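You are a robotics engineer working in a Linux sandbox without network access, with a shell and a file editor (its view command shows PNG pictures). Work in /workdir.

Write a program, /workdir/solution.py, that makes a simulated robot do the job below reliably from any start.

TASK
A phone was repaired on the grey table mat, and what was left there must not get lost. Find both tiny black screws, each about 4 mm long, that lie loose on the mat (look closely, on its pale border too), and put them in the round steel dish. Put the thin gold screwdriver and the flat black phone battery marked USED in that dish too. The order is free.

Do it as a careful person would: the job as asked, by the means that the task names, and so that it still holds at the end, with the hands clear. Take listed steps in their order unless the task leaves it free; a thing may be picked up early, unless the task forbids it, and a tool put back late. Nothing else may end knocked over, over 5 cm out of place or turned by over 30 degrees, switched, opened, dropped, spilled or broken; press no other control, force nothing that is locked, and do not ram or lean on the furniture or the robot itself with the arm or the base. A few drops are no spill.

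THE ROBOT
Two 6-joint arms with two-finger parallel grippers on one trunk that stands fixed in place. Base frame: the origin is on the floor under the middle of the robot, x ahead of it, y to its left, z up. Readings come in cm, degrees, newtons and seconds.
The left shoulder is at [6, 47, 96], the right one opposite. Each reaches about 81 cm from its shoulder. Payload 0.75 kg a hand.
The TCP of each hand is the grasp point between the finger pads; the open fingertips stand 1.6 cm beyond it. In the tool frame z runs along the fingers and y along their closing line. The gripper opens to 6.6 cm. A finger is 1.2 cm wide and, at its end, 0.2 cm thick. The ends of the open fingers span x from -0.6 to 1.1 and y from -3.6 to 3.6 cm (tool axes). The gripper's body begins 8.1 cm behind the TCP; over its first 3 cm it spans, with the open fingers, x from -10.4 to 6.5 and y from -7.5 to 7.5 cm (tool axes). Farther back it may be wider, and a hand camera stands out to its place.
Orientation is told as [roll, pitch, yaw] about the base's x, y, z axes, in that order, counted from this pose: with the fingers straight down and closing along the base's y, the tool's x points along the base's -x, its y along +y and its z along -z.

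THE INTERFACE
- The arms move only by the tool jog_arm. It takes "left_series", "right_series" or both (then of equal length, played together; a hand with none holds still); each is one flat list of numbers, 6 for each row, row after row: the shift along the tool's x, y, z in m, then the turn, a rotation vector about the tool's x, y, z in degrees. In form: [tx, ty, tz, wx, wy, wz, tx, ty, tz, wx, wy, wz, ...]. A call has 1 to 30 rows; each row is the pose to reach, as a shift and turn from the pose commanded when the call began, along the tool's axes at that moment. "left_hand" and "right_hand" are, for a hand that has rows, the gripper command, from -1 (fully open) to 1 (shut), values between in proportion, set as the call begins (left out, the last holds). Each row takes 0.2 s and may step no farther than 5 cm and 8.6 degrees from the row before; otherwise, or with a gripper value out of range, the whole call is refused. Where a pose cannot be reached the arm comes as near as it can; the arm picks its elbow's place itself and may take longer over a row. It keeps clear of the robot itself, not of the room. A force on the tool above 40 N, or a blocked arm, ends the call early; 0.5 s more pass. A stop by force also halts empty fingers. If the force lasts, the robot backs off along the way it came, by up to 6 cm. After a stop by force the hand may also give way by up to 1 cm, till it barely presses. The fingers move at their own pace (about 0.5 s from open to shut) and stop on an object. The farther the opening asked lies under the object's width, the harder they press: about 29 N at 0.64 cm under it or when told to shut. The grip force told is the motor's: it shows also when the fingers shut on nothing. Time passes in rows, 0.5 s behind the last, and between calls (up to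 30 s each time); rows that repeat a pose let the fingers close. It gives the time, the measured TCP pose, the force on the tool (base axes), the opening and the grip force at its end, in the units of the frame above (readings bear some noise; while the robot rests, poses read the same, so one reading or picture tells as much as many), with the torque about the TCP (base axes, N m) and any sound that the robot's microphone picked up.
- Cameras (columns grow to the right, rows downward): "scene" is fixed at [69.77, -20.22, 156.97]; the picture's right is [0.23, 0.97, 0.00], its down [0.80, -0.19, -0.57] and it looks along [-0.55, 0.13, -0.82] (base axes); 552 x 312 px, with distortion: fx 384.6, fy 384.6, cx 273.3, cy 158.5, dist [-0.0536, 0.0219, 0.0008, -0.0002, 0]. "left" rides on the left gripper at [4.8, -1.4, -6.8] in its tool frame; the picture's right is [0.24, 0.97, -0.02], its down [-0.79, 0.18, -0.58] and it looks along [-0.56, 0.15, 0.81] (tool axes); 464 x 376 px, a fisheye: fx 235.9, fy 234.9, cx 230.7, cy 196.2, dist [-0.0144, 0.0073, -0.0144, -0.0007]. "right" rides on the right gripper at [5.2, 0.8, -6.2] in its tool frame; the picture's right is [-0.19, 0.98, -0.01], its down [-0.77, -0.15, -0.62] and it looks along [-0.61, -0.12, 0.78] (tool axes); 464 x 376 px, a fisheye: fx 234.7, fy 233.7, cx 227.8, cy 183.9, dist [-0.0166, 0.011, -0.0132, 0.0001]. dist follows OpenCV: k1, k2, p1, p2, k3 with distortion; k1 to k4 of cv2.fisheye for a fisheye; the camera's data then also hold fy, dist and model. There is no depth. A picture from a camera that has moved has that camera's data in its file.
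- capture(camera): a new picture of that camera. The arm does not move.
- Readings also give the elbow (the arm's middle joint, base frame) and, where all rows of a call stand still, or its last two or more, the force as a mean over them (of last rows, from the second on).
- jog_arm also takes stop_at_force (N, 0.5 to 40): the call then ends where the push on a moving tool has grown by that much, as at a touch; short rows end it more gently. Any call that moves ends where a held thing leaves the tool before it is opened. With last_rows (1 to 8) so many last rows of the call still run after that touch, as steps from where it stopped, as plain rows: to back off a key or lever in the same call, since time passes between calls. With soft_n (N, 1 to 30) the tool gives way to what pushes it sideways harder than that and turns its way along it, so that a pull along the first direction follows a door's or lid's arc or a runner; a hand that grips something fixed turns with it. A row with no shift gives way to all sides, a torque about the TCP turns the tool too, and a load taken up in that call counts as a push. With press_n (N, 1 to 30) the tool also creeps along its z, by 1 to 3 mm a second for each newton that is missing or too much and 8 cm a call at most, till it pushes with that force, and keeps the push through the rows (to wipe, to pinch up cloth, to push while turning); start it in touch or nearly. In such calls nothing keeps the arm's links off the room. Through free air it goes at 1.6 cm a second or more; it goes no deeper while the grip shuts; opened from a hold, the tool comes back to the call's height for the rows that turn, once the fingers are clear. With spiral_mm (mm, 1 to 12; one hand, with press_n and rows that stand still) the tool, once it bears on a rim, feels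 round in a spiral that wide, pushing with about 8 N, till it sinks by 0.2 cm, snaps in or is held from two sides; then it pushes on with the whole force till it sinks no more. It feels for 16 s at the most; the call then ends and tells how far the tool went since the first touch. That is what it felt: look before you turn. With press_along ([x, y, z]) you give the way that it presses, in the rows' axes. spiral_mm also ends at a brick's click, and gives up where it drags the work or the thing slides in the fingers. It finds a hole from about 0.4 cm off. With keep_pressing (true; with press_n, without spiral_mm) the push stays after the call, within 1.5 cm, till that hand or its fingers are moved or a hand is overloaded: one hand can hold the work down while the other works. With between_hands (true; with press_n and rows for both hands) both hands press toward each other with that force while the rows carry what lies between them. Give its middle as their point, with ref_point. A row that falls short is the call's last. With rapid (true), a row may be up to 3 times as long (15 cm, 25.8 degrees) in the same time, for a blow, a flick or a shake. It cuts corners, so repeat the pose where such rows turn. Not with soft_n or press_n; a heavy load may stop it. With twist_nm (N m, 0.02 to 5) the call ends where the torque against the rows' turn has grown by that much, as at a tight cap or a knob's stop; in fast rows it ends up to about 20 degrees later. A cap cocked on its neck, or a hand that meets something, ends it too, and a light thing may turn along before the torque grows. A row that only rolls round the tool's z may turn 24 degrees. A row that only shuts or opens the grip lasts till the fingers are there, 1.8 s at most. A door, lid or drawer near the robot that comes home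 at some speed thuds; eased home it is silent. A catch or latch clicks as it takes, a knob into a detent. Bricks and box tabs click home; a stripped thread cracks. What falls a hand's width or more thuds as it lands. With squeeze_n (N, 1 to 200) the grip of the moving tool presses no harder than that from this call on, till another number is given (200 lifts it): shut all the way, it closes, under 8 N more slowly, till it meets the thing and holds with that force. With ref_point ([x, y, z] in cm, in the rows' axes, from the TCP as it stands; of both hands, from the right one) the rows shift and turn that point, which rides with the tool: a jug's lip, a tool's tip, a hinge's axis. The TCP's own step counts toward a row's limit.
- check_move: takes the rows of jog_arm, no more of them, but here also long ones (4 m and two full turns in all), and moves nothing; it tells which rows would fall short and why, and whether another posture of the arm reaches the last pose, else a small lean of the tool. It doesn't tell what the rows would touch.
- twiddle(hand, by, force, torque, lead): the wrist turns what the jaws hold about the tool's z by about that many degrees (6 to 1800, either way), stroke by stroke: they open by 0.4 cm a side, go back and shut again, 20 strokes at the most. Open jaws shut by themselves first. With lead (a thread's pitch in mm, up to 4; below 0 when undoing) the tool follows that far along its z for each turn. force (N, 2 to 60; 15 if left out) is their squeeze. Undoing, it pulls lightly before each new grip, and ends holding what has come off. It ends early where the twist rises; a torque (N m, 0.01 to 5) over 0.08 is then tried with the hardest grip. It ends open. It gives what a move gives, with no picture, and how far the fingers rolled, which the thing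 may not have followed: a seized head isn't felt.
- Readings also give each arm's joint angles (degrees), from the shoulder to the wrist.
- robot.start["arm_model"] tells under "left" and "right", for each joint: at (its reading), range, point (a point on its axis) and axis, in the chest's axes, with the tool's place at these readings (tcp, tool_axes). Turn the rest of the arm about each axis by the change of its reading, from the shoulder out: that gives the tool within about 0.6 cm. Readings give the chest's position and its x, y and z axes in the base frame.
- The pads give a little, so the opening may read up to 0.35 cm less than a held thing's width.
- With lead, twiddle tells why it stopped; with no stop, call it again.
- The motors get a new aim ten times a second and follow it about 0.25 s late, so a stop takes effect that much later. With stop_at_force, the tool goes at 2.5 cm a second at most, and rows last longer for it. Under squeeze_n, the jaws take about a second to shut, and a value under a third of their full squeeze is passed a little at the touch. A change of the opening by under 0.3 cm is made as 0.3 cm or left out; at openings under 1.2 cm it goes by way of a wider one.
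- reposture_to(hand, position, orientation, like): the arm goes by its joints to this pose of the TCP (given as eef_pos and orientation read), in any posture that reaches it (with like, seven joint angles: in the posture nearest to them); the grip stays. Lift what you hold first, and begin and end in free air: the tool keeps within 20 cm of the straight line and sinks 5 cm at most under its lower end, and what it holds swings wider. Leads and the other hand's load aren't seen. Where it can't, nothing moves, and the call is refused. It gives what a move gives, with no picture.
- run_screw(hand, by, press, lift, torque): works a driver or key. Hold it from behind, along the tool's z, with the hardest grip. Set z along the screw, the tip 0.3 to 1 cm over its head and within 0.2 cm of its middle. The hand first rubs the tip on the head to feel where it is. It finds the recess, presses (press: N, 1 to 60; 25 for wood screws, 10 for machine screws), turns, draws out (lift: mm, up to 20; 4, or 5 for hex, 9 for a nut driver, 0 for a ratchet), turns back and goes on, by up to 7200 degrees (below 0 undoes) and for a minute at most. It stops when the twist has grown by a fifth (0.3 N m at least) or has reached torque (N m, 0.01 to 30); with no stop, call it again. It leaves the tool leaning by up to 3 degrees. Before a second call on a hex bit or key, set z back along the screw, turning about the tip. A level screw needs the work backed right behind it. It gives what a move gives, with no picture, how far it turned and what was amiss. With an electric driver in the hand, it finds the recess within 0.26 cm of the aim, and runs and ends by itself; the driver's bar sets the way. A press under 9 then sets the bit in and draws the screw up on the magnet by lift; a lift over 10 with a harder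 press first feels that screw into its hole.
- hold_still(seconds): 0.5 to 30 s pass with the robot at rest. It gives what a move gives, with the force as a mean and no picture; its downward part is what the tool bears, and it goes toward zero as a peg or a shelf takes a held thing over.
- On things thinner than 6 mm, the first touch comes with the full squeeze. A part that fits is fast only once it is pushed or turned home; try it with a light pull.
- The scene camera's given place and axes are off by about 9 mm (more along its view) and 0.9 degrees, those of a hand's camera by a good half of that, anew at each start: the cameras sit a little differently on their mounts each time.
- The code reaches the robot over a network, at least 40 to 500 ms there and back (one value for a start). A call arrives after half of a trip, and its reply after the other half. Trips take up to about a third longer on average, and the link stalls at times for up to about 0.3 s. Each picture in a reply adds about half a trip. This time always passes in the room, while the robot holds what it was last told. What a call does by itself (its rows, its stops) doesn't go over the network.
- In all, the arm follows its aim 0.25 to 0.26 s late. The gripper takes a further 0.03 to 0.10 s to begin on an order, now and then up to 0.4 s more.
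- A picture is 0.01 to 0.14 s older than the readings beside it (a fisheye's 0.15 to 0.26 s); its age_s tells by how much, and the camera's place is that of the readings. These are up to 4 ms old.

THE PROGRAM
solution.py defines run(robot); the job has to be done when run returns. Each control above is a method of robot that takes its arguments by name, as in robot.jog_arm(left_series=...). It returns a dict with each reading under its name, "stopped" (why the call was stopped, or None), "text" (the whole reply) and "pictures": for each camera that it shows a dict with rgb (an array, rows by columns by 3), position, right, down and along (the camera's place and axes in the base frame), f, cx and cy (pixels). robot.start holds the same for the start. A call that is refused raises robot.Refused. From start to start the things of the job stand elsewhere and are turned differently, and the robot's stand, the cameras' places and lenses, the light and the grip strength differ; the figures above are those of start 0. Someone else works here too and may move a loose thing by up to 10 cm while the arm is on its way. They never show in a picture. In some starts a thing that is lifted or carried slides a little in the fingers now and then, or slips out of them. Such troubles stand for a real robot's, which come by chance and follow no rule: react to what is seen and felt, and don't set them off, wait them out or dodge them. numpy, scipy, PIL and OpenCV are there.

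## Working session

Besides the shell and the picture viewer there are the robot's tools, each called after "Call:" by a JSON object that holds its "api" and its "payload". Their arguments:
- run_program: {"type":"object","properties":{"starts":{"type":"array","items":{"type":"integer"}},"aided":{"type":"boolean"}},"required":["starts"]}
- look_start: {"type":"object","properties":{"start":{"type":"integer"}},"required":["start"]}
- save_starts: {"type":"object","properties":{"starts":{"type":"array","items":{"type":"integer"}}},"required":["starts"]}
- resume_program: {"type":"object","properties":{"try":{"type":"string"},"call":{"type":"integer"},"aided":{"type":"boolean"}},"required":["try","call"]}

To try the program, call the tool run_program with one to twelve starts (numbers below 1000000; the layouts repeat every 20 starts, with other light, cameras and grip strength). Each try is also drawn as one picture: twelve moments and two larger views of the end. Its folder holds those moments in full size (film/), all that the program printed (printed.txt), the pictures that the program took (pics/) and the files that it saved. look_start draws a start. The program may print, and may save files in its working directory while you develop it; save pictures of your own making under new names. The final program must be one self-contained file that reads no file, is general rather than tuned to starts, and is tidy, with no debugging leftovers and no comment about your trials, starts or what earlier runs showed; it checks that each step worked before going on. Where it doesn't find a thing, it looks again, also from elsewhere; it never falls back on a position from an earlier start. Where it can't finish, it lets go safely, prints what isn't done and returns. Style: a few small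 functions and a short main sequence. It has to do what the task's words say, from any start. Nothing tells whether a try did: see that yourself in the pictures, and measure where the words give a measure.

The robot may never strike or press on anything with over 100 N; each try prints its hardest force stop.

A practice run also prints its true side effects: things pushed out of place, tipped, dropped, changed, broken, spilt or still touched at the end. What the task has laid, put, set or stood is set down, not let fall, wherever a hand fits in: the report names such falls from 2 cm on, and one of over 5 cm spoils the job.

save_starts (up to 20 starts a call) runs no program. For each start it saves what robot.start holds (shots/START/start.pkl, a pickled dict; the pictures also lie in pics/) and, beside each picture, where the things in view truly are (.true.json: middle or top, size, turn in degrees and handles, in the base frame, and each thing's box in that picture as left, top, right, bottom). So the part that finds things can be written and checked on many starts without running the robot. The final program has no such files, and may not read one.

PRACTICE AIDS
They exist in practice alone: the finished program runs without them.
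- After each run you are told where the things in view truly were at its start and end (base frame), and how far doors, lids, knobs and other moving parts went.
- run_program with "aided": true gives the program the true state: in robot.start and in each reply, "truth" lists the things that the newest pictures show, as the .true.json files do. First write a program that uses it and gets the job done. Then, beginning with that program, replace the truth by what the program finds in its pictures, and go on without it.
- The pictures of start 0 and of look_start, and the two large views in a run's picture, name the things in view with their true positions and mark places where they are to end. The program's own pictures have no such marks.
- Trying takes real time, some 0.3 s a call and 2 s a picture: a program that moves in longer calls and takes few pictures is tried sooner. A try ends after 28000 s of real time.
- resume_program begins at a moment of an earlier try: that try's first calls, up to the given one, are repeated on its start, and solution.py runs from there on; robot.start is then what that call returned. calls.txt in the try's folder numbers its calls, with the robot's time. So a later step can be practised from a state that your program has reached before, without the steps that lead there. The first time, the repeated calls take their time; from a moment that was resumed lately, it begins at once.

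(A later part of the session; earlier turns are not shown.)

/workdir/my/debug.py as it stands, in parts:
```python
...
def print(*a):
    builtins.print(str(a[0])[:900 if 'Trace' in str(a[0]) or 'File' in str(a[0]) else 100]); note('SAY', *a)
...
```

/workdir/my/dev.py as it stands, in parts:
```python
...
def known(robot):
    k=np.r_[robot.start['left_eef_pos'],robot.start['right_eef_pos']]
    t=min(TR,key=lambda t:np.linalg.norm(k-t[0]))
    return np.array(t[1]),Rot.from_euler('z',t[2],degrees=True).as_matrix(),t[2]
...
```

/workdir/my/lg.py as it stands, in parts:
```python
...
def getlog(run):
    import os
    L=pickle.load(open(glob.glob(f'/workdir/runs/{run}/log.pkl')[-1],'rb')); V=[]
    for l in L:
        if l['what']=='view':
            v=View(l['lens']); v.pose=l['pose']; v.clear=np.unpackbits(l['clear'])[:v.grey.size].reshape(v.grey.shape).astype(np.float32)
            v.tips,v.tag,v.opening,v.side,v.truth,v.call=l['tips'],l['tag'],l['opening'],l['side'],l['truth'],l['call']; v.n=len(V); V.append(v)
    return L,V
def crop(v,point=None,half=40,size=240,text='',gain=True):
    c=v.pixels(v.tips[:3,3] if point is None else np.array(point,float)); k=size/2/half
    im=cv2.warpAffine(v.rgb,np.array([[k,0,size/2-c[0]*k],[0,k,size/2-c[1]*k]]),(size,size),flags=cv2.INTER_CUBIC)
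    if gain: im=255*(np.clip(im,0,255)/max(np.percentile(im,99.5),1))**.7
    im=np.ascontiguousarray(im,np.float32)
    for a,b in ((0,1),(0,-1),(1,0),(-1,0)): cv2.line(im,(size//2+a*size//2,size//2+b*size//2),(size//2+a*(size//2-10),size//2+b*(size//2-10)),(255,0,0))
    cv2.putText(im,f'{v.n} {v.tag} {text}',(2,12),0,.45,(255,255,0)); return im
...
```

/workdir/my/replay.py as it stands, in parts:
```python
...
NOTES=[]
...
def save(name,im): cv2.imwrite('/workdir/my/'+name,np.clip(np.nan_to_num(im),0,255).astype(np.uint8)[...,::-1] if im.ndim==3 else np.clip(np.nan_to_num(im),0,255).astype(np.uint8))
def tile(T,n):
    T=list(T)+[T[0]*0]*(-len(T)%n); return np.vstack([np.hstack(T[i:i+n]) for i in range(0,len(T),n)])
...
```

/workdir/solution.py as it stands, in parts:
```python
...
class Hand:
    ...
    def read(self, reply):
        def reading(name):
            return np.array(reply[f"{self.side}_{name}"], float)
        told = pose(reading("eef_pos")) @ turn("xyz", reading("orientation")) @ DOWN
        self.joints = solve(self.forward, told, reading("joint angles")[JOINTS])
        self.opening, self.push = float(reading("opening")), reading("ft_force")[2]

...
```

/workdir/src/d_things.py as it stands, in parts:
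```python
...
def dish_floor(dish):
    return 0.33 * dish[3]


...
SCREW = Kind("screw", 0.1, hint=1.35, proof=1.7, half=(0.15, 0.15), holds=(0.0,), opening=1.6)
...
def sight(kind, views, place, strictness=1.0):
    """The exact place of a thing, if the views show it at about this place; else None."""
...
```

View /workdir/my/a.png

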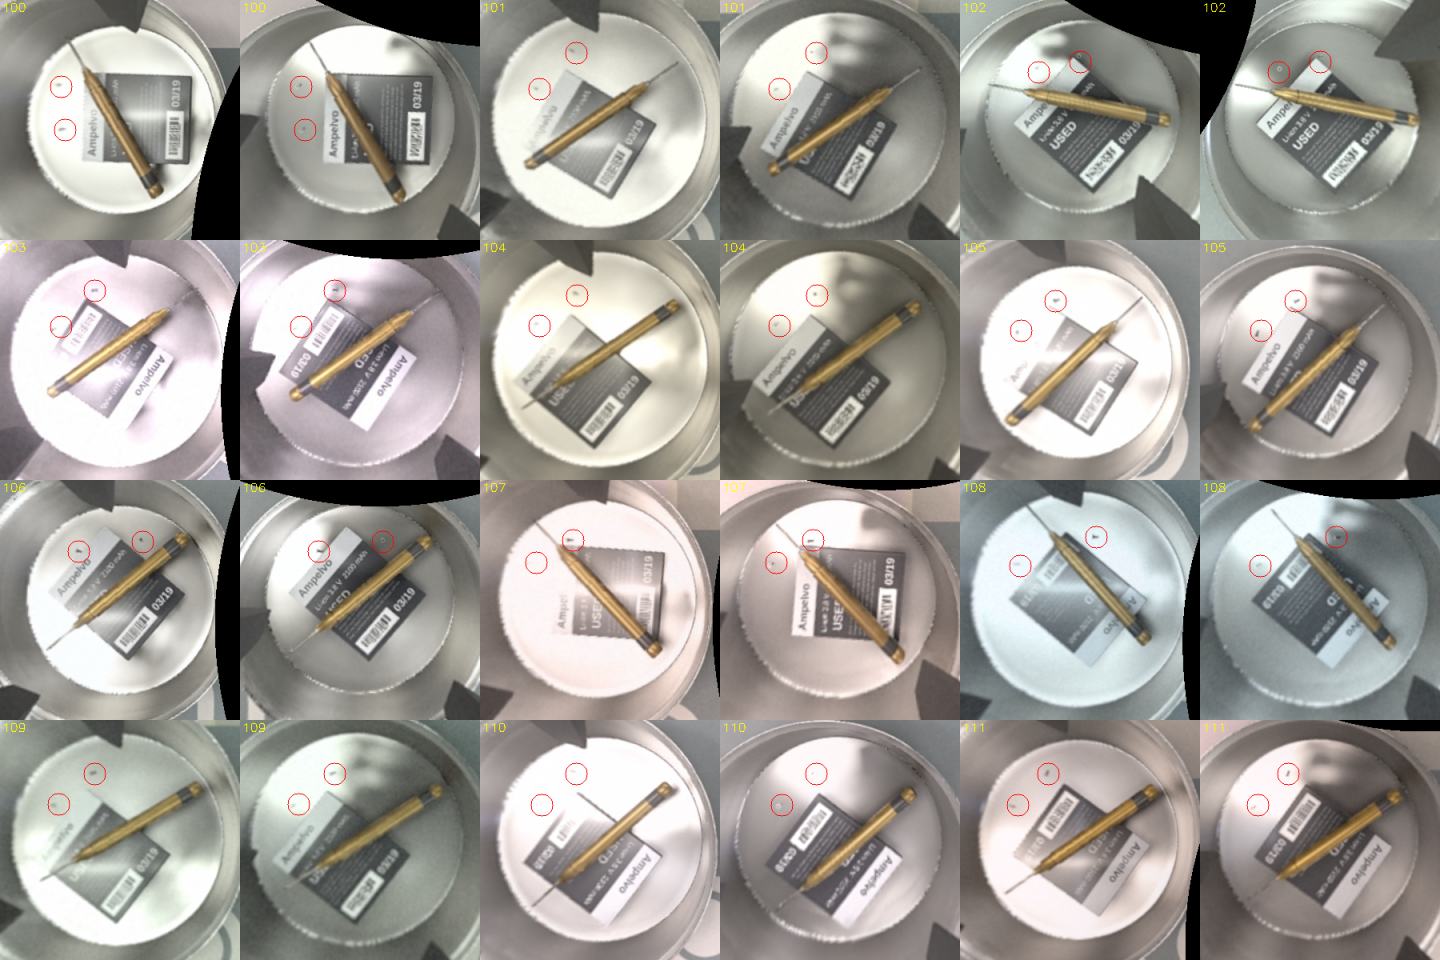

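```bash
cd /workdir/my && grep -B20 -A1 "^HELD screw 0.0" ../runs/036_start111/trace.txt | sed 's/lag \[[^]]*\]//' | cut -c1-100; grep -B1 "^speck\|^again" ../runs/036_start111/trace.txt | grep -o "view[0-9]*" | tr '\n' ' '; for s in 102 104 110; do echo == $s; grep "^DOWN" ../runs/036_start$s/trace.txt; done; grep -B14 -A3 "^DOWN screwdriver" ../runs/036_start110/trace.txt | cut -c1-130
```

```text
    call83 t130 r n4 [-10.95 -13.5    2.45] tilt 0  el 77 fz 5.7 F 7 op 3.26 
  view19 call84 right m87 corr [0.01 0.   0.01] ff True
speck 2 0.104 4.11 [-10.95 -13.53]
    call85 t132 r n2 [-10.94 -13.51   2.46] tilt 0  el 77 fz 5.3 F 6 op 1.55 G
    call86 t133 r n5 [-10.98 -13.5    1.41] tilt 0  el 77 fz 5.6 F 8 op 1.55 
    call87 t135 r n5 [-11.07 -13.62   0.49] tilt 0  el 78 fz 5.1 F 7 op 1.55 
    call88 t136 r n1 [-11.08 -13.68   0.23] tilt 1  el 78 fz 4.7 F 6 op 1.55 
    call89 t137 r n1 [-11.14 -13.72   0.11] tilt 1  el 78 fz 4.1 F 8 op 1.55 
    call90 t138 r n1 [-11.14 -13.73   0.  ] tilt 1  el 78 fz 4.4 F 5 op 1.55 
    call91 t139 r n1 [-11.13 -13.72  -0.02] tilt 1  el 78 fz 5.2 F 6 op 1.55 
    call92 t140 r n1 [-11.1  -13.71  -0.03] tilt 1  el 78 fz 8.5 F 10 op 1.59 
    call93 t140 r n1 [-11.1  -13.71  -0.03] tilt 1  el 78 fz 10.7 F 12 op 1.59 
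    call94 t141 r n1 [-11.1  -13.7   -0.02] tilt 1  el 78 fz 3.3 F 17 op 1.59 
AIM screw [0.19 0.04 0.02 0.18 0.59 0.03]
    call95 t143 r n2 [-11.27 -13.59  -0.02] tilt 1  el 78 fz 4.4 F 14 op 0.78 G
    call96 t144 r n2 [-11.22 -13.63  -0.01] tilt 1  el 78 fz 0.4 F 6 op 0.0 G
    call97 t146 r n5 [-11.36 -13.87   1.13] tilt 1  el 78 fz -8.0 F 8 op 0.0 
    call98 t147 r n5 [-11.26 -13.63   2.43] tilt 1  el 77 fz -8.3 F 9 op 0.0 
  view20 call99 right m40 corr [ 0.03 -0.02  0.01] ff True
speck 1 0.016 0.74 [-11.1 -14.3]
HELD screw 0.0
    call100 t150 r n5 [-11.24 -13.62   3.9 ] tilt 1  el 77 fz -8.6 F 9 op 0.0 
view9 view10 view11 view14 view17 view18 view19 view20 view23 view31 view32 view33 view36 == 102
DOWN screw [ 0.1  -0.11 -0.1  -0.47  0.27  0.26] 0.2
DOWN screw [-0.03  0.02 -0.    0.02 -0.3   0.09] 0.18
DOWN battery [ 0.08  0.03  0.38  0.49 -0.03 -0.35] 5.4
DOWN screwdriver [-0.17  0.28  0.81 -0.05  0.34  0.12] 0.7
== 104
DOWN screw [-0.    0.06 -0.27 -0.43  0.36  0.64] 0.17
DOWN screw [-0.01  0.12 -0.03 -0.36 -0.23 -0.29] 0.15
DOWN battery [-0.01  0.04  0.68 -0.92 -0.21  0.39] 5.38
DOWN screwdriver [ 0.02 -0.02 -0.03 -0.38 -0.25  0.36] 0.7
== 110
DOWN screw [-0.13  0.15 -0.2  -0.49 -0.18  0.13] 0.21
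DOWN screw [ 0.04 -0.   -0.15  0.09  0.35  0.41] 0.19
DOWN battery [-0.08  0.09  0.23 -0.58 -0.21  0.12] 5.4
DOWN screwdriver [ 0.12 -0.21  0.77 -0.17 -0.15  0.27] 0.71
    call235 t351 l n1 [-6.15 -5.69  2.66] tilt 12 lag [ 0.   -0.49 -0.15 -0.04 -0.31  0.15] el 58 fz 4.8 F 5 op 0.71 
    call236 t352 l n1 [-6.21 -5.67  2.44] tilt 11 lag [-0.02 -0.61 -0.09 -0.06 -0.45  0.13] el 58 fz 3.6 F 8 op 0.71 
    call237 t353 l n1 [-6.19 -5.66  2.33] tilt 11 lag [-0.04 -0.72  0.14  0.06 -0.68  0.05] el 58 fz 4.1 F 8 op 0.71 
    call238 t354 l n1 [-6.16 -5.67  2.27] tilt 11 lag [ 0.01 -0.65  0.12 -0.07 -0.63  0.17] el 58 fz 6.0 F 8 op 0.71 
    call239 t355 l n1 [-6.16 -5.71  2.2 ] tilt 12 lag [-0.01 -0.51 -0.07 -0.05 -0.37  0.15] el 58 fz 4.4 F 7 op 0.71 
    call240 t356 l n1 [-6.13 -5.74  2.19] tilt 12 lag [-0.02 -0.43 -0.02 -0.04 -0.4   0.15] el 58 fz 5.3 F 6 op 0.71 
    call241 t356 l n1 [-6.11 -5.76  2.17] tilt 12 lag [-0.02 -0.35 -0.   -0.03 -0.4   0.15] el 58 fz 6.3 F 9 op 0.71 
    call242 t357 l n1 [-6.09 -5.78  2.08] tilt 12 lag [-0.02 -0.31 -0.02 -0.03 -0.31  0.15] el 58 fz 6.6 F 11 op 0.71 
    call243 t358 l n1 [-6.07 -5.78  2.03] tilt 12 lag [-0.   -0.29  0.06 -0.04 -0.43  0.17] el 58 fz 6.2 F 7 op 0.71 
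    call244 t359 l n1 [-6.07 -5.77  1.91] tilt 12 lag [-0.   -0.19 -0.14 -0.03 -0.22  0.19] el 59 fz 6.3 F 10 op 0.71 
    call245 t360 l n1 [-6.07 -5.78  1.9 ] tilt 12 lag [-0.01 -0.12 -0.06 -0.03 -0.37  0.18] el 58 fz 7.5 F 9 op 0.71 
    call246 t361 l n1 [-6.08 -5.79  1.84] tilt 12 lag [-0.02 -0.07 -0.03 -0.03 -0.45  0.16] el 58 fz 8.2 F 9 op 0.71 
    call247 t362 l n1 [-6.06 -5.81  1.8 ] tilt 12 lag [-0.02  0.01 -0.04 -0.02 -0.42  0.17] el 59 fz 9.0 F 10 op 0.71 
    call248 t362 l n1 [-6.05 -5.81  1.81] tilt 12 lag [ 0.08 -1.22 -0.    0.14 -0.37  0.04] el 59 fz 1.8 F 2 op 0.71 
DOWN screwdriver [ 0.12 -0.21  0.77 -0.17 -0.15  0.27] 0.71
    call249 t364 l n2 [-6.04 -5.91  1.77] tilt 12 lag [ 0.05 -1.19 -0.18  0.05  0.09  0.08] el 59 fz 5.0 F 22 op 2.02 G
    call250 t366 l n5 [-6.17 -5.78  2.44] tilt 12 lag [ 0.19 -3.21 -0.31 -0.04 -0.2   0.1 ] el 58 fz -6.3 F 14 op 2.02 
    call251 t367 l n4 [-6.01 -5.99  3.27] tilt 13 lag [ 0.1  -2.85 -0.26  0.19 -0.07 -0.09] el 58 fz -4.6 F 29 op 2.02 
```

```bash
cd /workdir/my && cat > t68.py <<'E'
from lg import *
L,V=getlog('036_start111')
T=[crop(V[i],[-10.95,-13.53,.1],half=22,size=200) for i in (16,17,18,19,20)]+[crop(V[i],[-4.3,-15.6,.1],half=22,size=200) for i in (18,19,20,30,31,32,33)]
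L,V=getlog('036_start110'); E=[l['a'] for l in L if l['what']=='note' and l['a'][0]=='END'][0]
for s in E[2]:
    T+=[crop(v,[*s,1.45],half=18,size=200) for v in V[-4:-3]+V[-2:]]
save('a.png',tile(T,6))
E
python3 t68.py
```

```text
(no output)
```

View /workdir/my/a.png

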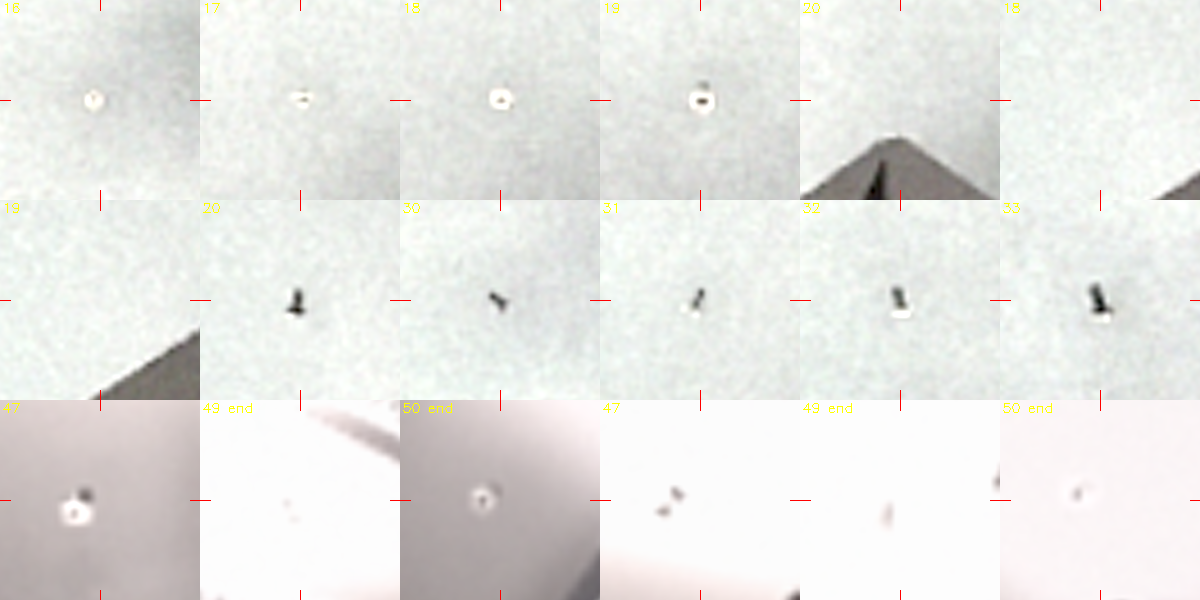

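```bash
cd /workdir/my && cat > t69.py <<'E'
from lg import *
import os
rng=np.random.default_rng(0); F=[];T=[]
for d in sorted(glob.glob('/workdir/runs/036_*')+glob.glob('/workdir/runs/018_*')+glob.glob('/workdir/runs/024_*')):
    L,V=getlog(os.path.basename(d)); n=0; known=[]
    E=[l['a'] for l in L if l['what']=='note' and l['a'][0]=='END']
    for i,l in enumerate(L):
        if l['what']=='view': n+=1
        elif l['a'][:2]==['sight','dish']: dish=l['a'][3]
        elif l['a'][:2]==['PLACED','screw']:
            T.append(L[i-1]['a'][3]); known.append(l['a'][2][:2]); k=0
            for _ in range(400):
                p=known[-1]+rng.uniform(-3,3,2)
                if min(norm(p-q) for q in known)>2 and 2.6<norm(p-dish[:2])<4.5 and k<8:
                    sight(SCREW,V[n-2:n],np.r_[p,0,dish_floor(dish)+.1]); F.append(NOTES[-1][3]); k+=1
print('true',np.sort(T)); F=np.array(F); print('false',len(F),[(t,round((F>t).mean(),3)) for t in (1.2,1.7,2,2.5,3)],F.max())
E
python3 t69.py
```

```text
true [ 1.05  1.75  1.94  2.09  2.16  2.4   3.09  3.11  3.12  3.16  3.27  3.48  3.65  3.75  3.79  3.91  3.97  4.01  4.03  4.04  4.19  4.2   4.3   4.31  4.33  5.11  5.24  5.46  5.52  5.65  5.77  5.85  6.68
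  6.69  7.17  7.83  8.15  8.26  8.51  9.07  9.37  9.41  9.69  9.85  9.86 10.1  10.36 10.52 11.34 11.79 13.  ]
false 408 [(1.2, np.float64(0.005)), (1.7, np.float64(0.0)), (2, np.float64(0.0)), (2.5, np.float64(0.0)), (3, np.float64(0.0))] 1.57
```

```bash
cd /workdir && ./build.sh final && sed -i -e :a -e '/^\n*$/{$d;N;ba' -e '}' solution.py && cp solution.py my/final_ctx7.py && wc solution.py && grep -n "# dev\|note(\|finale\|truth\|open(" solution.py; awk 'length>120' solution.py | head; python -m pyflakes solution.py; python -c "import ast;ast.parse(open('solution.py').read())"; cat build.sh
```

```text
1147 solution.py
 1145  7220 57222 solution.py
#!/bin/bash
cd /workdir
if [ "$1" = final ]; then cat src/*.py | grep -v '  # dev$' > solution.py
else cat src/*.py my/debug.py $1 > solution.py; fi
python3 -m pyflakes solution.py 2>/dev/null; python3 -c "import ast;ast.parse(open('/workdir/solution.py').read())"; wc -l solution.py
cat src/*.py | grep -v '  # dev$' | awk 'length>120{print "LONG: " $0}'
python3.13: No module named pyflakes
```

```bash
cd /workdir && sed -n 1,520p solution.py
```

```text
"""Put two tiny screws, a used battery and a screwdriver from a table mat into a steel dish.

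The print on the mat tells where each picture was truly taken, and the outline of the fingers tells
where they truly stand before their camera. So all work is done in the mat's frame: cm and degrees,
origin in the middle of its top, x across it, y along it, z up. Poses are 4 x 4 matrices.
"""
from collections import namedtuple
from contextlib import suppress
from copy import copy
from itertools import product

import cv2
import numpy as np
from numpy.linalg import inv, norm
from scipy import fft, ndimage
from scipy.optimize import lsq_linear
from scipy.spatial.transform import Rotation

TABLE_HEIGHTS = (77.0, 72.0, 82.0)        # first guesses only; the height is measured
MAT, PANEL = (19.5, 29.7), (14.25, 24.7)  # half sizes of the mat and of its grey panel
HIGH, LOW, CLEAR = 17.0, 7.0, 6.3         # the fingertips' heights for an overview, a close look and crossing the mat
OVER_RIM = 1.1                            # how much higher than the dish a thing is carried
DISH_LEEWAY = 4.2                         # how far the dish may be drawn from its place
FULL_OPENING = 6.6


# ---------------------------------------------------------------- geometry

def pose(position=(0, 0, 0), axes=np.eye(3)):
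    matrix = np.eye(4)
    matrix[:3, :3], matrix[:3, 3] = axes, position
    return matrix


def turn(axes, degrees):
    return pose(axes=Rotation.from_euler(axes, degrees, degrees=True).as_matrix())


def nudge(change):
    """The pose for six numbers: a shift and a rotation vector."""
    return pose(change[:3], cv2.Rodrigues(np.radians(change[3:]))[0])


def twist(matrix):
    """The six numbers of a pose, as nudge takes them."""
    return np.r_[matrix[:3, 3], Rotation.from_matrix(matrix[:3, :3]).as_rotvec(degrees=True)]


def lying(place, height=0.0):
    """The pose of something level at (x, y, yaw)."""
    return nudge([place[0], place[1], height, 0, 0, place[2]])


def raised(matrix, height):
    return pose([0, 0, height]) @ matrix


def above(matrix, height):
    """The pose, raised if it is lower than this height."""
    return raised(matrix, max(height - matrix[2, 3], 0))


def moved(matrix, points):
    return np.asarray(points) @ matrix[:3, :3].T + matrix[:3, 3]


def edges(corners, step):
    """Short pieces (n x 2 x 3) along a line of corners; seen by a camera, the paler side is on their right."""
    corners = np.asarray(corners, float)
    run = np.r_[0, np.cumsum(norm(np.diff(corners, axis=0), axis=1))]
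    at = np.arange(step / 2, run[-1] - 0.02, step)[:, None] + [0, 0.02]
    return np.dstack([np.interp(at, run, column) for column in corners.T])


def oval(x, y, half_x, half_y, z=0.0, step=0.4):
    angle = np.radians(np.arange(0, 361, 2))
    return edges(np.c_[x + half_x * np.cos(angle), y + half_y * np.sin(angle), z + 0 * angle], step)


def oblong(half_x, half_y, radius, z=0.0, step=0.4):
    angle = np.radians(np.arange(0.5, 361))
    rays = np.c_[np.cos(angle), np.sin(angle)]
    return edges(np.c_[np.sign(rays) * [half_x - radius, half_y - radius] + radius * rays, z + 0 * angle], step)


def beyond(xy, half, radius=0.0):
    """How far points lie outside a rounded oblong about the origin; negative inside."""
    over = np.abs(xy) - np.subtract(half, radius)
    return norm(np.maximum(over, 0), axis=-1) + np.minimum(over.max(axis=-1), 0) - radius


def mat_print():
    """Edges of the mat's print: the grey panel and, on it, a plate, a spoon and a fork's handle."""
    bowl = oval(-2.88, 5.66, 2.16, -1.62)
    handles = [edges([[2.9 + 1.6 * side, y - side * half, 0], [2.9 - 1.6 * side, y - side * half, 0]], 0.4)
               for y, half in ((5.69, 0.6), (-6.96, 0.55)) for side in (1, -1)]
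    return np.vstack([oblong(*PANEL, 2.3), oval(1.03, -0.5, 3.66, -3.68), bowl[bowl[:, 0, 0] < -1.2], *handles])


def finger_edges(opening):
    """The outline of both fingers as their camera sees it, in the fingertips' frame."""
    lines = [([[-2.44, 0.53, -5.5], [-0.54, 0.015, -0.15]], 0.25), ([[-0.41, 0, 0], [0.44, 0, 0]], 0.085),
             ([[0.5, 0.25, -0.08], [1.09, 1.505, -3.0]], 0.18)]
    return np.vstack([edges((np.add(ends, [0, opening / 2, 0]) * [1, side, 1])[::-side], step)
                      for ends, step in lines for side in (1, -1)])


def finger_hulls(opening):
    """Points round each of the two fingers (2 x n x 3), in the fingertips' frame."""
    one = [[x, opening / 2 + y, -up] for up in np.arange(0, 6.1, 0.5)
           for x in (-0.5 - 0.36 * up, 0.5 + 0.2 * up + 0.45 * max(up - 3.5, 0)) for y in (0, 0.22 + 0.43 * up)]
    return np.array([one, np.multiply(one, [1, -1, 1])])


def hand_points(opening):
    """Points round the fingers, the gripper's body and its camera, in the fingertips' frame."""
    return np.vstack([*finger_hulls(opening), *product((-3.5, 3), (-7.5, -4, 0, 4, 7.5), [-9.7]),
                      *product((-11.5, -7), (-2.5, 2.5), [-9.7]), *product((3.5, 6.8), (-3.5, 0, 3.5), [-7.0])])


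PRINT = mat_print()
DOWN = turn("y", 180)            # fingers straight down
TIPS = pose([0.37, 0, 1.66])     # the middle between the fingers' ends, from the TCP


class Grid:
    """A raster of square cells on a level plane; rows run along x."""

    def __init__(self, low, high, cell):
        self.low, self.cell = np.array(low, float), cell
        self.xy = np.dstack(np.meshgrid(*(np.arange(a, b, cell) for a, b in zip(low, high)), indexing="ij"))
        self.shape = self.xy.shape[:2]

    def points(self, z):
        return np.dstack([self.xy, np.full(self.shape, z)])

    def peak(self, values):
        at = np.unravel_index(np.argmax(values), self.shape)
        return values[at], self.xy[at]


# ---------------------------------------------------------------- pictures

def blurred(image, sigma):
    return cv2.GaussianBlur(image.astype(np.float32), (0, 0), sigma)


def slopes(image):
    return np.dstack([cv2.Sobel(image, cv2.CV_32F, *order) / 8 for order in ((1, 0), (0, 1))])


def sample(image, pixels, outside=0.0, how=cv2.INTER_LINEAR):
    return cv2.remap(image, pixels.astype(np.float32), None, how, borderValue=(outside,) * 4)


class View:
    """A picture with its lens and the pose of its camera."""

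    def __init__(self, picture):
        self.lens = picture
        self.rgb = np.asarray(picture["rgb"], np.float32)
        self.grey = blurred(self.rgb @ [0.5, 0.25, 0.25], 0.8)
        axes = np.c_[picture["right"], picture["down"], picture["along"]]
        self.told = self.pose = pose(picture["position"], Rotation.from_matrix(axes).as_matrix())
        self.clear = np.ones(self.grey.shape, np.float32)    # 0 where the hand or the lens mount hides the room

    def golden(self):
        """The same view, in which gold is pale and all else is dark."""
        view, smooth = copy(self), blurred(self.rgb, 0.8) + 8
        view.grey = blurred(np.minimum(100 * smooth[..., 1] / smooth[..., 2], 145), 0.6)
        return view

    def stark(self):
        """The same view, with faint edges made stronger."""
        view = copy(self)
        view.grey = 400 * (self.grey / np.median(self.grey)) ** 2
        return view

    def image_of(self, points):
        """Pixels of points in the camera's own frame; far outside the picture where the lens doesn't reach."""
        x, y, z = np.moveaxis(points, -1, 0)
        k, off_axis = self.lens["dist"], np.hypot(x, y) + 1e-9
        angle = np.arctan2(off_axis, z)
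        if self.lens["model"] == "fisheye":
            radius, limit = angle * np.polyval([k[3], k[2], k[1], k[0], 1], angle ** 2), 1.4
        else:
            radius, limit = np.tan(angle) * np.polyval([k[4], k[1], k[0], 1], np.tan(angle) ** 2), 0.95
        scale = np.where(angle < limit, radius, 4.0) / off_axis
        return np.stack([self.lens["cx"] + self.lens["f"] * x * scale,
                         self.lens["cy"] + self.lens["fy"] * y * scale], axis=-1)

    def pixels(self, points):
        return self.image_of(moved(inv(self.pose), points))

    def from_above(self, image, grid, z):
        """An image of this view laid onto a grid at height z; NaN where it isn't seen."""
        pixels = self.pixels(grid.points(z))
        flat = sample(image, pixels, np.nan)
        flat[sample(self.clear, pixels) < 0.99] = np.nan
        return flat

    def cover(self, solids, margin):
        """Mask of the pixels that convex solids hide."""
        mask = np.zeros(self.grey.shape, np.uint8)
        for points in solids:
            cv2.fillConvexPoly(mask, cv2.convexHull(np.round(self.pixels(points)).astype(np.int32)), 1)
        return cv2.dilate(mask, np.ones((2 * margin + 1,) * 2, np.uint8)) > 0


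def photograph(robot, camera):
    return View(robot.capture(camera=camera)["pictures"][camera])


def nearest_edges(view, pieces, reach, sided):
    """Look across each piece (in pixels) for a parallel edge. Gives the normals, the distances and which were found."""
    along = pieces[:, 1] - pieces[:, 0]
    along /= norm(along, axis=1, keepdims=True) + 1e-9
    normal = along[:, ::-1] * [-1, 1]
    offsets = np.arange(-np.ceil(reach) - 1, np.ceil(reach) + 1.1, 0.5)
    pixels = pieces[:, :1] + offsets[:, None] * normal[:, None]
    slope = sample(slopes(view.grey), pixels, how=cv2.INTER_CUBIC)
    across, aslant = np.einsum("nok,nk->no", slope, normal), np.einsum("nok,nk->no", slope, along)
    across = across if sided else np.abs(across)
    contrast = across / (sample(view.grey, pixels) + 20) * (sample(view.clear, pixels) > 0.99)
    before, here, after = across[:, :-2], across[:, 1:-1], across[:, 2:]
    crest = ((contrast > 0.03) & (np.abs(aslant) < 0.35 * across))[:, 1:-1] & (here >= before) & (here > after)
    merit = crest * (np.minimum(contrast, 0.15) * np.exp(-(offsets / reach) ** 2))[:, 1:-1]
    best = np.arange(len(pieces)), merit.argmax(axis=1)
    fine = (before - after)[best] / np.minimum((before - 2 * here + after)[best], -1e-6) / 4
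    return normal, offsets[best[1] + 1] + fine, merit[best] > 0


Fit = namedtuple("Fit", "values covariance matched")


def fit_edges(view, outline, prior, covariance, sided=True, first=None):
    """Refine the values for which outline(values), edges in the camera's frame, lies on the picture's edges."""
    values, firmness = np.array(prior if first is None else first, float), inv(covariance)
    reach = None
    for _ in range(10):
        pieces = view.image_of(outline(values))
        shifts = np.dstack([(view.image_of(outline(values + step)[:, 0]) - pieces[:, 0]) / 0.01
                            for step in 0.01 * np.eye(len(values))])
        inside = sample(view.clear, pieces[:, :1])[:, 0] > 0
        if not inside.any():
            return Fit(np.array(prior, float), covariance, inside)
        if reach is None:
            doubt = np.sqrt(np.einsum("nki,ij,nkj->n", shifts[inside], covariance, shifts[inside]))
            reach = np.clip(1.5 * np.median(doubt), 4, 35)
        normal, gap, found = nearest_edges(view, pieces, reach, sided)
        effect, step = np.einsum("nk,nki->ni", normal, shifts) * inside[:, None], np.zeros(len(values))
        for scale in (reach, reach / 2, reach / 3):
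            weight = found * inside / (scale * (1 + ((gap - effect @ step) / scale) ** 2)) ** 2
            total = effect.T * weight @ effect + firmness
            step = np.linalg.solve(total, effect.T @ (weight * gap) - firmness @ (values - prior))
        values, reach = values + step, max(0.7 * reach, 2)
    return Fit(values, inv(total), found & inside & (np.abs(gap - effect @ step) < 0.8))


def edge_field(view, grid, z, order):
    """Directions of a view's edges on a grid, as complex numbers; order 2 forgets which side is the paler one."""
    flat = view.from_above(np.log(view.grey + 20), grid, z)
    slope = np.nan_to_num(slopes(flat)) @ [1j, 1]
    return np.minimum(np.abs(slope) / 0.1, 1) * np.exp(1j * order * np.angle(slope))


def match_outlines(field, grid, outlines, order):
    """For each outline, a map of how well it agrees with an edge field when centred on each cell."""
    size = [fft.next_fast_len(n + int(np.abs(outlines[0]).max() / grid.cell) + 8) for n in grid.shape]
    spectrum = fft.fft2(ndimage.gaussian_filter(field, 1.0), size)
    for outline in outlines:
        stencil = np.zeros(size, complex)
        normals = np.angle((outline[:, 1, :2] - outline[:, 0, :2]) @ [-1j, 1])
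        np.add.at(stencil, tuple(np.round(outline[:, 0, :2] / grid.cell).astype(int).T), np.exp(1j * order * normals))
        yield fft.ifft2(spectrum * fft.fft2(stencil).conj()).real[:grid.shape[0], :grid.shape[1]] / len(outline)


def guess_mats(views, height):
    """The likeliest poses of the mat (base frame): by each view alone, and by all together."""
    grid, yaws = Grid((-10, -130), (130, 130), 0.7), range(0, 360, 4)
    outlines = [moved(turn("z", yaw), PRINT) for yaw in yaws]
    fields = [edge_field(view, grid, height, 1) for view in views]
    for field in [*fields, ndimage.gaussian_filter(sum(fields), 1.2)]:
        peaks = [(*grid.peak(scores), yaw) for scores, yaw in zip(match_outlines(field, grid, outlines, 1), yaws)]
        for _ in range(3):
            _, xy, yaw = max(peaks, key=lambda peak: peak[0])
            peaks = [(score * (norm(other - xy) > 8), other, angle) for score, other, angle in peaks]
            yield from (lying([*xy, yaw + flip], height) for flip in (0, 180))


def find_mat(views):
    """The mat's pose in the base frame, on which the views agree best, or None."""
    doubt = np.diag([2.0, 2.0, 2.0, 2.0, 2.0, 4.0]) ** 2
    for height in TABLE_HEIGHTS:
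        rated = []
        for guess in guess_mats(views, height):
            fits = [fit_edges(view, lambda x: moved(inv(view.told) @ guess @ nudge(x), PRINT), np.zeros(6), doubt)
                    for view in views]
            support = [max(fit.matched.sum() - 50, 1e-3) for fit in fits]
            change = np.average([fit.values for fit in fits], axis=0, weights=support)
            rated.append((sum(support), guess @ lying(change[[0, 1, 5]], change[2])))
        support, mat = max(rated, key=lambda entry: entry[0])
        if support > 230:
            return mat
    return None


# ---------------------------------------------------------------- arms

JOINTS = [0, 1, 3, 4, 5, 6]    # of the seven readings: swivel, shoulder, elbow, forearm, wrist, roll
LAG = np.array([[-0.16, -1.5, -0.45, -0.15, -0.2, -0.2],    # by how much a joint trails its command, turning back
                [0.16, 0.4, 0.45, 0.15, 0.2, 0.2]])         # and turning forward
LAG_SPREAD = np.array([0.6, 1.8, 0.8, 0.8, 0.8, 1.0])
PLAY = np.array([0.1, 0.5, 0.6, 0.25, 0.25, 0.5])           # a joint is not turned back for less than this
LEAST_ELBOW, STRAIGHT_ELBOW, STRETCHED_ELBOW = 22.0, 42.0, 58.0
WRIST = np.array([0, 0, -21.6])                             # in the fingertips' frame
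ERROR_SIZES = np.array([1.2] * 3 + [2.5] * 3 + [0.5, 0.8, 0.8, 1.5, 1.5, 2.0] + [0.4] * 3 + [0.5] * 3)
ERROR_DRIFT = np.array([0.03, 0.03, 0, 0, 0, 0.03] + [0] * 6 + [0.03] * 3 + [0.06] * 3)    # the mat may creep
SHUT = 0.06                                                 # a smaller opening feels empty
NOTHING = np.zeros((0, 3))


class Trouble(Exception):
    """A step did not work."""


class Stopped(Trouble):
    """The robot ended a move early."""


class Slipped(Trouble):
    """A held thing left the fingers."""


class NoWay(Trouble):
    """No arm can take a pose that would do."""


class NotFound(Trouble):
    """A thing was looked for everywhere in vain."""


def solve(forward, target, joints, low=-np.inf, high=np.inf):
    """The joint angles near the given ones for which forward comes closest to the target pose."""
    for _ in range(30):
        back = inv(forward(joints))
        effect = np.array([twist(back @ forward(joints + step)) / 0.01 for step in 0.01 * np.eye(6)]).T
        step = lsq_linear(effect, twist(back @ target), (low - joints, high - joints), method="bvls").x
        joints = (joints + step * 15 / max(np.abs(step[:5]).max(), 15) + 180) % 360 - 180
        if np.abs(step).max() < 0.01:
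            break
    return joints


class Hand:
    """An arm with its gripper and camera. Each picture of the mat teaches it the errors of its readings."""

    def __init__(self, robot, side):
        self.robot, self.side, self.mat = robot, side, np.eye(4)
        model, chest = robot.start["arm_model"][side], np.array(robot.start["chest position"])
        self.home, limits, self.axes = (np.array(model[key])[JOINTS] for key in ("at", "range", "axis"))
        self.low, self.high = limits[:, 0] + 2, limits[:, 1] - 2
        self.low[2] = LEAST_ELBOW
        self.pivots = np.array(model["point"])[JOINTS] + chest
        self.home_pose = pose(model["tcp"] + chest, Rotation.from_matrix(np.transpose(model["tool_axes"])).as_matrix())
        self.mount = inv(self.home_pose) @ View(robot.start["pictures"][side]).told
        self.errors, self.doubt = np.zeros(18), np.diag(ERROR_SIZES ** 2)    # of the base, the joints and the camera
        self.fingers = inv(self.mount) @ TIPS                                # the fingertips in the camera's frame
        self.aim, self.lag = self.home.copy(), LAG.copy()                    # the joints as last commanded
        self.heading = np.zeros(6, int)                                      # 1 where a joint last turned forward
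        self.load = NOTHING                                                  # points of a held thing, from the tips
        self.mat_sightings, self.fingers_found, self.stalled = 0, False, False
        self.read(robot.start)

    def forward(self, joints):
        """The TCP in the base frame, as the robot would read it."""
        result = np.eye(4)
        for axis, pivot, angle in zip(self.axes, self.pivots, np.radians(joints - self.home)):
            rotation = cv2.Rodrigues(axis * angle)[0]
            result = result @ pose(pivot - rotation @ pivot, rotation)
        return result @ self.home_pose

    def camera(self, joints, errors):
        return nudge(errors[:6]) @ inv(self.mat) @ self.forward(joints + errors[6:12]) @ self.mount @ nudge(errors[12:])

    def tips(self, joints=None):
        """The true pose of the fingertips over the mat."""
        return self.camera(self.joints if joints is None else joints, self.errors) @ self.fingers

    def shoulder(self):
        return moved(nudge(self.errors[:6]) @ inv(self.mat), self.pivots[1])

    def goal(self, tips):
        """The joint angles that bring the fingertips closest to this pose."""
        joints = solve(self.tips, tips, self.joints, np.r_[self.low[:5], -np.inf], np.r_[self.high[:5], np.inf])
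        return np.clip(joints, self.low, self.high)

    def reaches(self, tips):
        joints = self.goal(tips)
        spare = np.minimum(joints - self.low, self.high - joints).min()
        return spare > 6 and np.allclose(self.tips(joints), tips, atol=0.02)

    def read(self, reply):
        def reading(name):
            return np.array(reply[f"{self.side}_{name}"], float)
        told = pose(reading("eef_pos")) @ turn("xyz", reading("orientation")) @ DOWN
        self.joints = solve(self.forward, told, reading("joint angles")[JOINTS])
        self.opening, self.push = float(reading("opening")), reading("ft_force")[2]

    def look(self):
        """A new picture, with the camera's true pose."""
        view = photograph(self.robot, self.side)
        self.joints = solve(self.forward, view.told @ inv(self.mount), self.joints)
        view.pose = self.camera(self.joints, self.errors)
        self.fingers_found = self.fingers_found or self.find_fingers(view)
        solids = [hull[i:i + 8] for hull in finger_hulls(self.opening) for i in range(0, len(hull) - 4, 4)]
        view.clear[view.cover([moved(self.tips(), solid) for solid in [*solids, self.load] if len(solid)], 4)] = 0
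        rows, columns = np.indices(view.grey.shape)
        view.clear[np.hypot(columns - view.lens["cx"], rows - view.lens["cy"]) > 0.92 * view.lens["f"]] = 0
        guesses = np.random.default_rng(0).normal(0, 0.6 * ERROR_SIZES, (0 if self.mat_sightings else 12, 18))
        fit = max((fit_edges(view, lambda x: moved(inv(self.camera(self.joints, x)), PRINT), self.errors,
                             self.doubt + np.diag(ERROR_DRIFT ** 2), first=first) for first in [self.errors, *guesses]),
                  key=lambda fit: fit.matched.sum())
        if fit.matched.sum() > (30 if self.mat_sightings else 140):
            self.errors, self.doubt, self.mat_sightings = fit.values, fit.covariance, self.mat_sightings + 1
        view.pose = self.camera(self.joints, self.errors)
        return view

    def find_fingers(self, view):
        """Measure where the fingers stand before the camera. Tells whether their outline was found."""
        outline, told, sizes = finger_edges(self.opening), inv(self.mount) @ TIPS, np.array([0.5] * 3 + [0.35] * 3)
        fit = max((fit_edges(view, lambda x: moved(nudge(x) @ told, outline), np.zeros(6), np.diag(sizes ** 2),
                             first=first) for first in np.random.default_rng(0).normal(0, 0.7 * sizes, (10, 6))),
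                  key=lambda fit: fit.matched.sum())
        ends = [fit.matched[(outline[:, 0, 2] == 0) & (outline[:, 0, 1] * side > 0)].sum() for side in (1, -1)]
        if fit.matched.sum() < 60 or min(ends) < 5:
            return False
        self.fingers = nudge(fit.values) @ told
        return True

    def command(self, path, **options):
        """Command these joint angles, one set for each row."""
        back = inv(self.forward(self.aim))
        rows = np.array([twist(back @ self.forward(joints)) for joints in path]) / [100, 100, 100, 1, 1, 1]
        try:
            reply = self.robot.jog_arm(**{f"{self.side}_series": rows.ravel().tolist()}, **options)
        except self.robot.Refused as refusal:
            raise Trouble(f"the {self.side} arm refused: {refusal}") from refusal
        self.read(reply)
        self.aim = path[-1]
        stop = reply["stopped"] or ("out of reach" if "out of reach" in reply["text"] else None)
        if stop:
            self.settle(self.joints + LAG[0])
        if len(self.load) and ("left the tool" in str(stop) or self.opening < np.ptp(self.load[:, 1]) - 0.5):
            self.load = NOTHING
            raise Slipped(f"the {self.side} hand has lost what it held")
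        if stop:
            raise Stopped(f"the {self.side} arm: {stop}")

    def settle(self, joints):
        """Rows count from the last command, which a stop changes. This gives a known command afresh."""
        target, self.aim = self.forward(joints), self.joints
        angles = Rotation.from_matrix((target @ inv(DOWN))[:3, :3]).as_euler("xyz", degrees=True)
        with suppress(self.robot.Refused):
            reply = self.robot.reposture_to(hand=self.side, position=target[:3, 3].tolist(),
                                            orientation=angles.tolist(), like=np.insert(joints, 2, 0).tolist())
            self.read(reply)
            self.aim = self.joints if reply["stopped"] else joints

    def glide(self, goal, pace, in_turn=False):
        """One smooth move. Each joint's command runs ahead by as much as that joint has lately trailed."""
        way = goal - self.joints
        self.heading = np.where(np.abs(way) > PLAY, way > 0, self.heading)
        if in_turn and goal[2] - way[2] / 2 < STRETCHED_ELBOW:
            self.heading[1:3] = self.heading[1 + np.abs(way[1:3]).argmax()]
        lag = self.lag[self.heading, range(6)]
        poses = [self.forward(joints) for joints in np.linspace(self.joints, goal, 9)]
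        steps = np.array([twist(inv(a) @ b) for a, b in zip(poses, poses[1:])]).reshape(8, 2, 3)
        count = int(4 * np.pi * (norm(steps, axis=2) / [pace, 2 * pace]).max()) + 1
        shares = (1 - np.cos(np.linspace(0, np.pi, count + 1))) / 2
        path = [(self.aim + self.joints + lag) / 2, *(self.joints + lag + np.outer([*shares, 1], way))]
        for first in range(0, len(path), 24):
            self.command(path[first:first + 24])
        self.lag[self.heading, range(6)] += 0.5 * (goal - self.joints) * ((way > 0) == self.heading)
        self.lag = np.clip(self.lag, LAG - LAG_SPREAD, LAG + LAG_SPREAD)

    def turn_joints(self, goal, pace):
        """Go to these joint angles.

        As a stretched arm draws back, the friction of shoulder and elbow turning against each other reads as a hard
        push. So there they take turns in small steps, first the one that lifts the hand.
        """
        start, way = self.joints, goal - self.joints
        if not self.stalled and (way[2] < 0 or start[2] > (STRAIGHT_ELBOW if len(self.load) else STRETCHED_ELBOW)):
            return self.glide(goal, pace)
        elbows = [elbow for elbow in np.arange(STRETCHED_ELBOW, LEAST_ELBOW, -4.5)
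                  if min(start[2], goal[2]) + 1.5 < elbow < max(start[2], goal[2]) - 1.5]
        for share in [*sorted((elbow - start[2]) / way[2] for elbow in elbows), 1]:
            stage = start + share * way
            up, down = sorted((stage - self.joints)[1:3])
            if stage[2] + self.joints[2] < 2 * STRETCHED_ELBOW and up < -0.5 and down > 0.5:
                lifted = np.minimum(stage, self.joints)
                self.glide(np.r_[stage[0], lifted[1:3], stage[3], stage[4] + down, stage[5]], pace, in_turn=True)
            self.glide(stage, pace, in_turn=True)

    def travel(self, goal, pace=3.5):
        """Go to these joint angles through free air, and go on if friction stops the stretched arm."""
        for tries_left in range(5, -1, -1):
            try:
                return self.turn_joints(goal, pace)
            except Stopped:
                if not tries_left or self.joints[2] > STRETCHED_ELBOW:
                    raise
                self.stalled = True

    def go(self, tips, within=0.6, pace=3.5):
        """Bring the fingertips to a pose in free air, correcting until they are that close."""
        for _ in range(4):
            self.travel(self.goal(tips), pace)
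            if norm((self.tips() - tips)[:3, 3]) < within:
```

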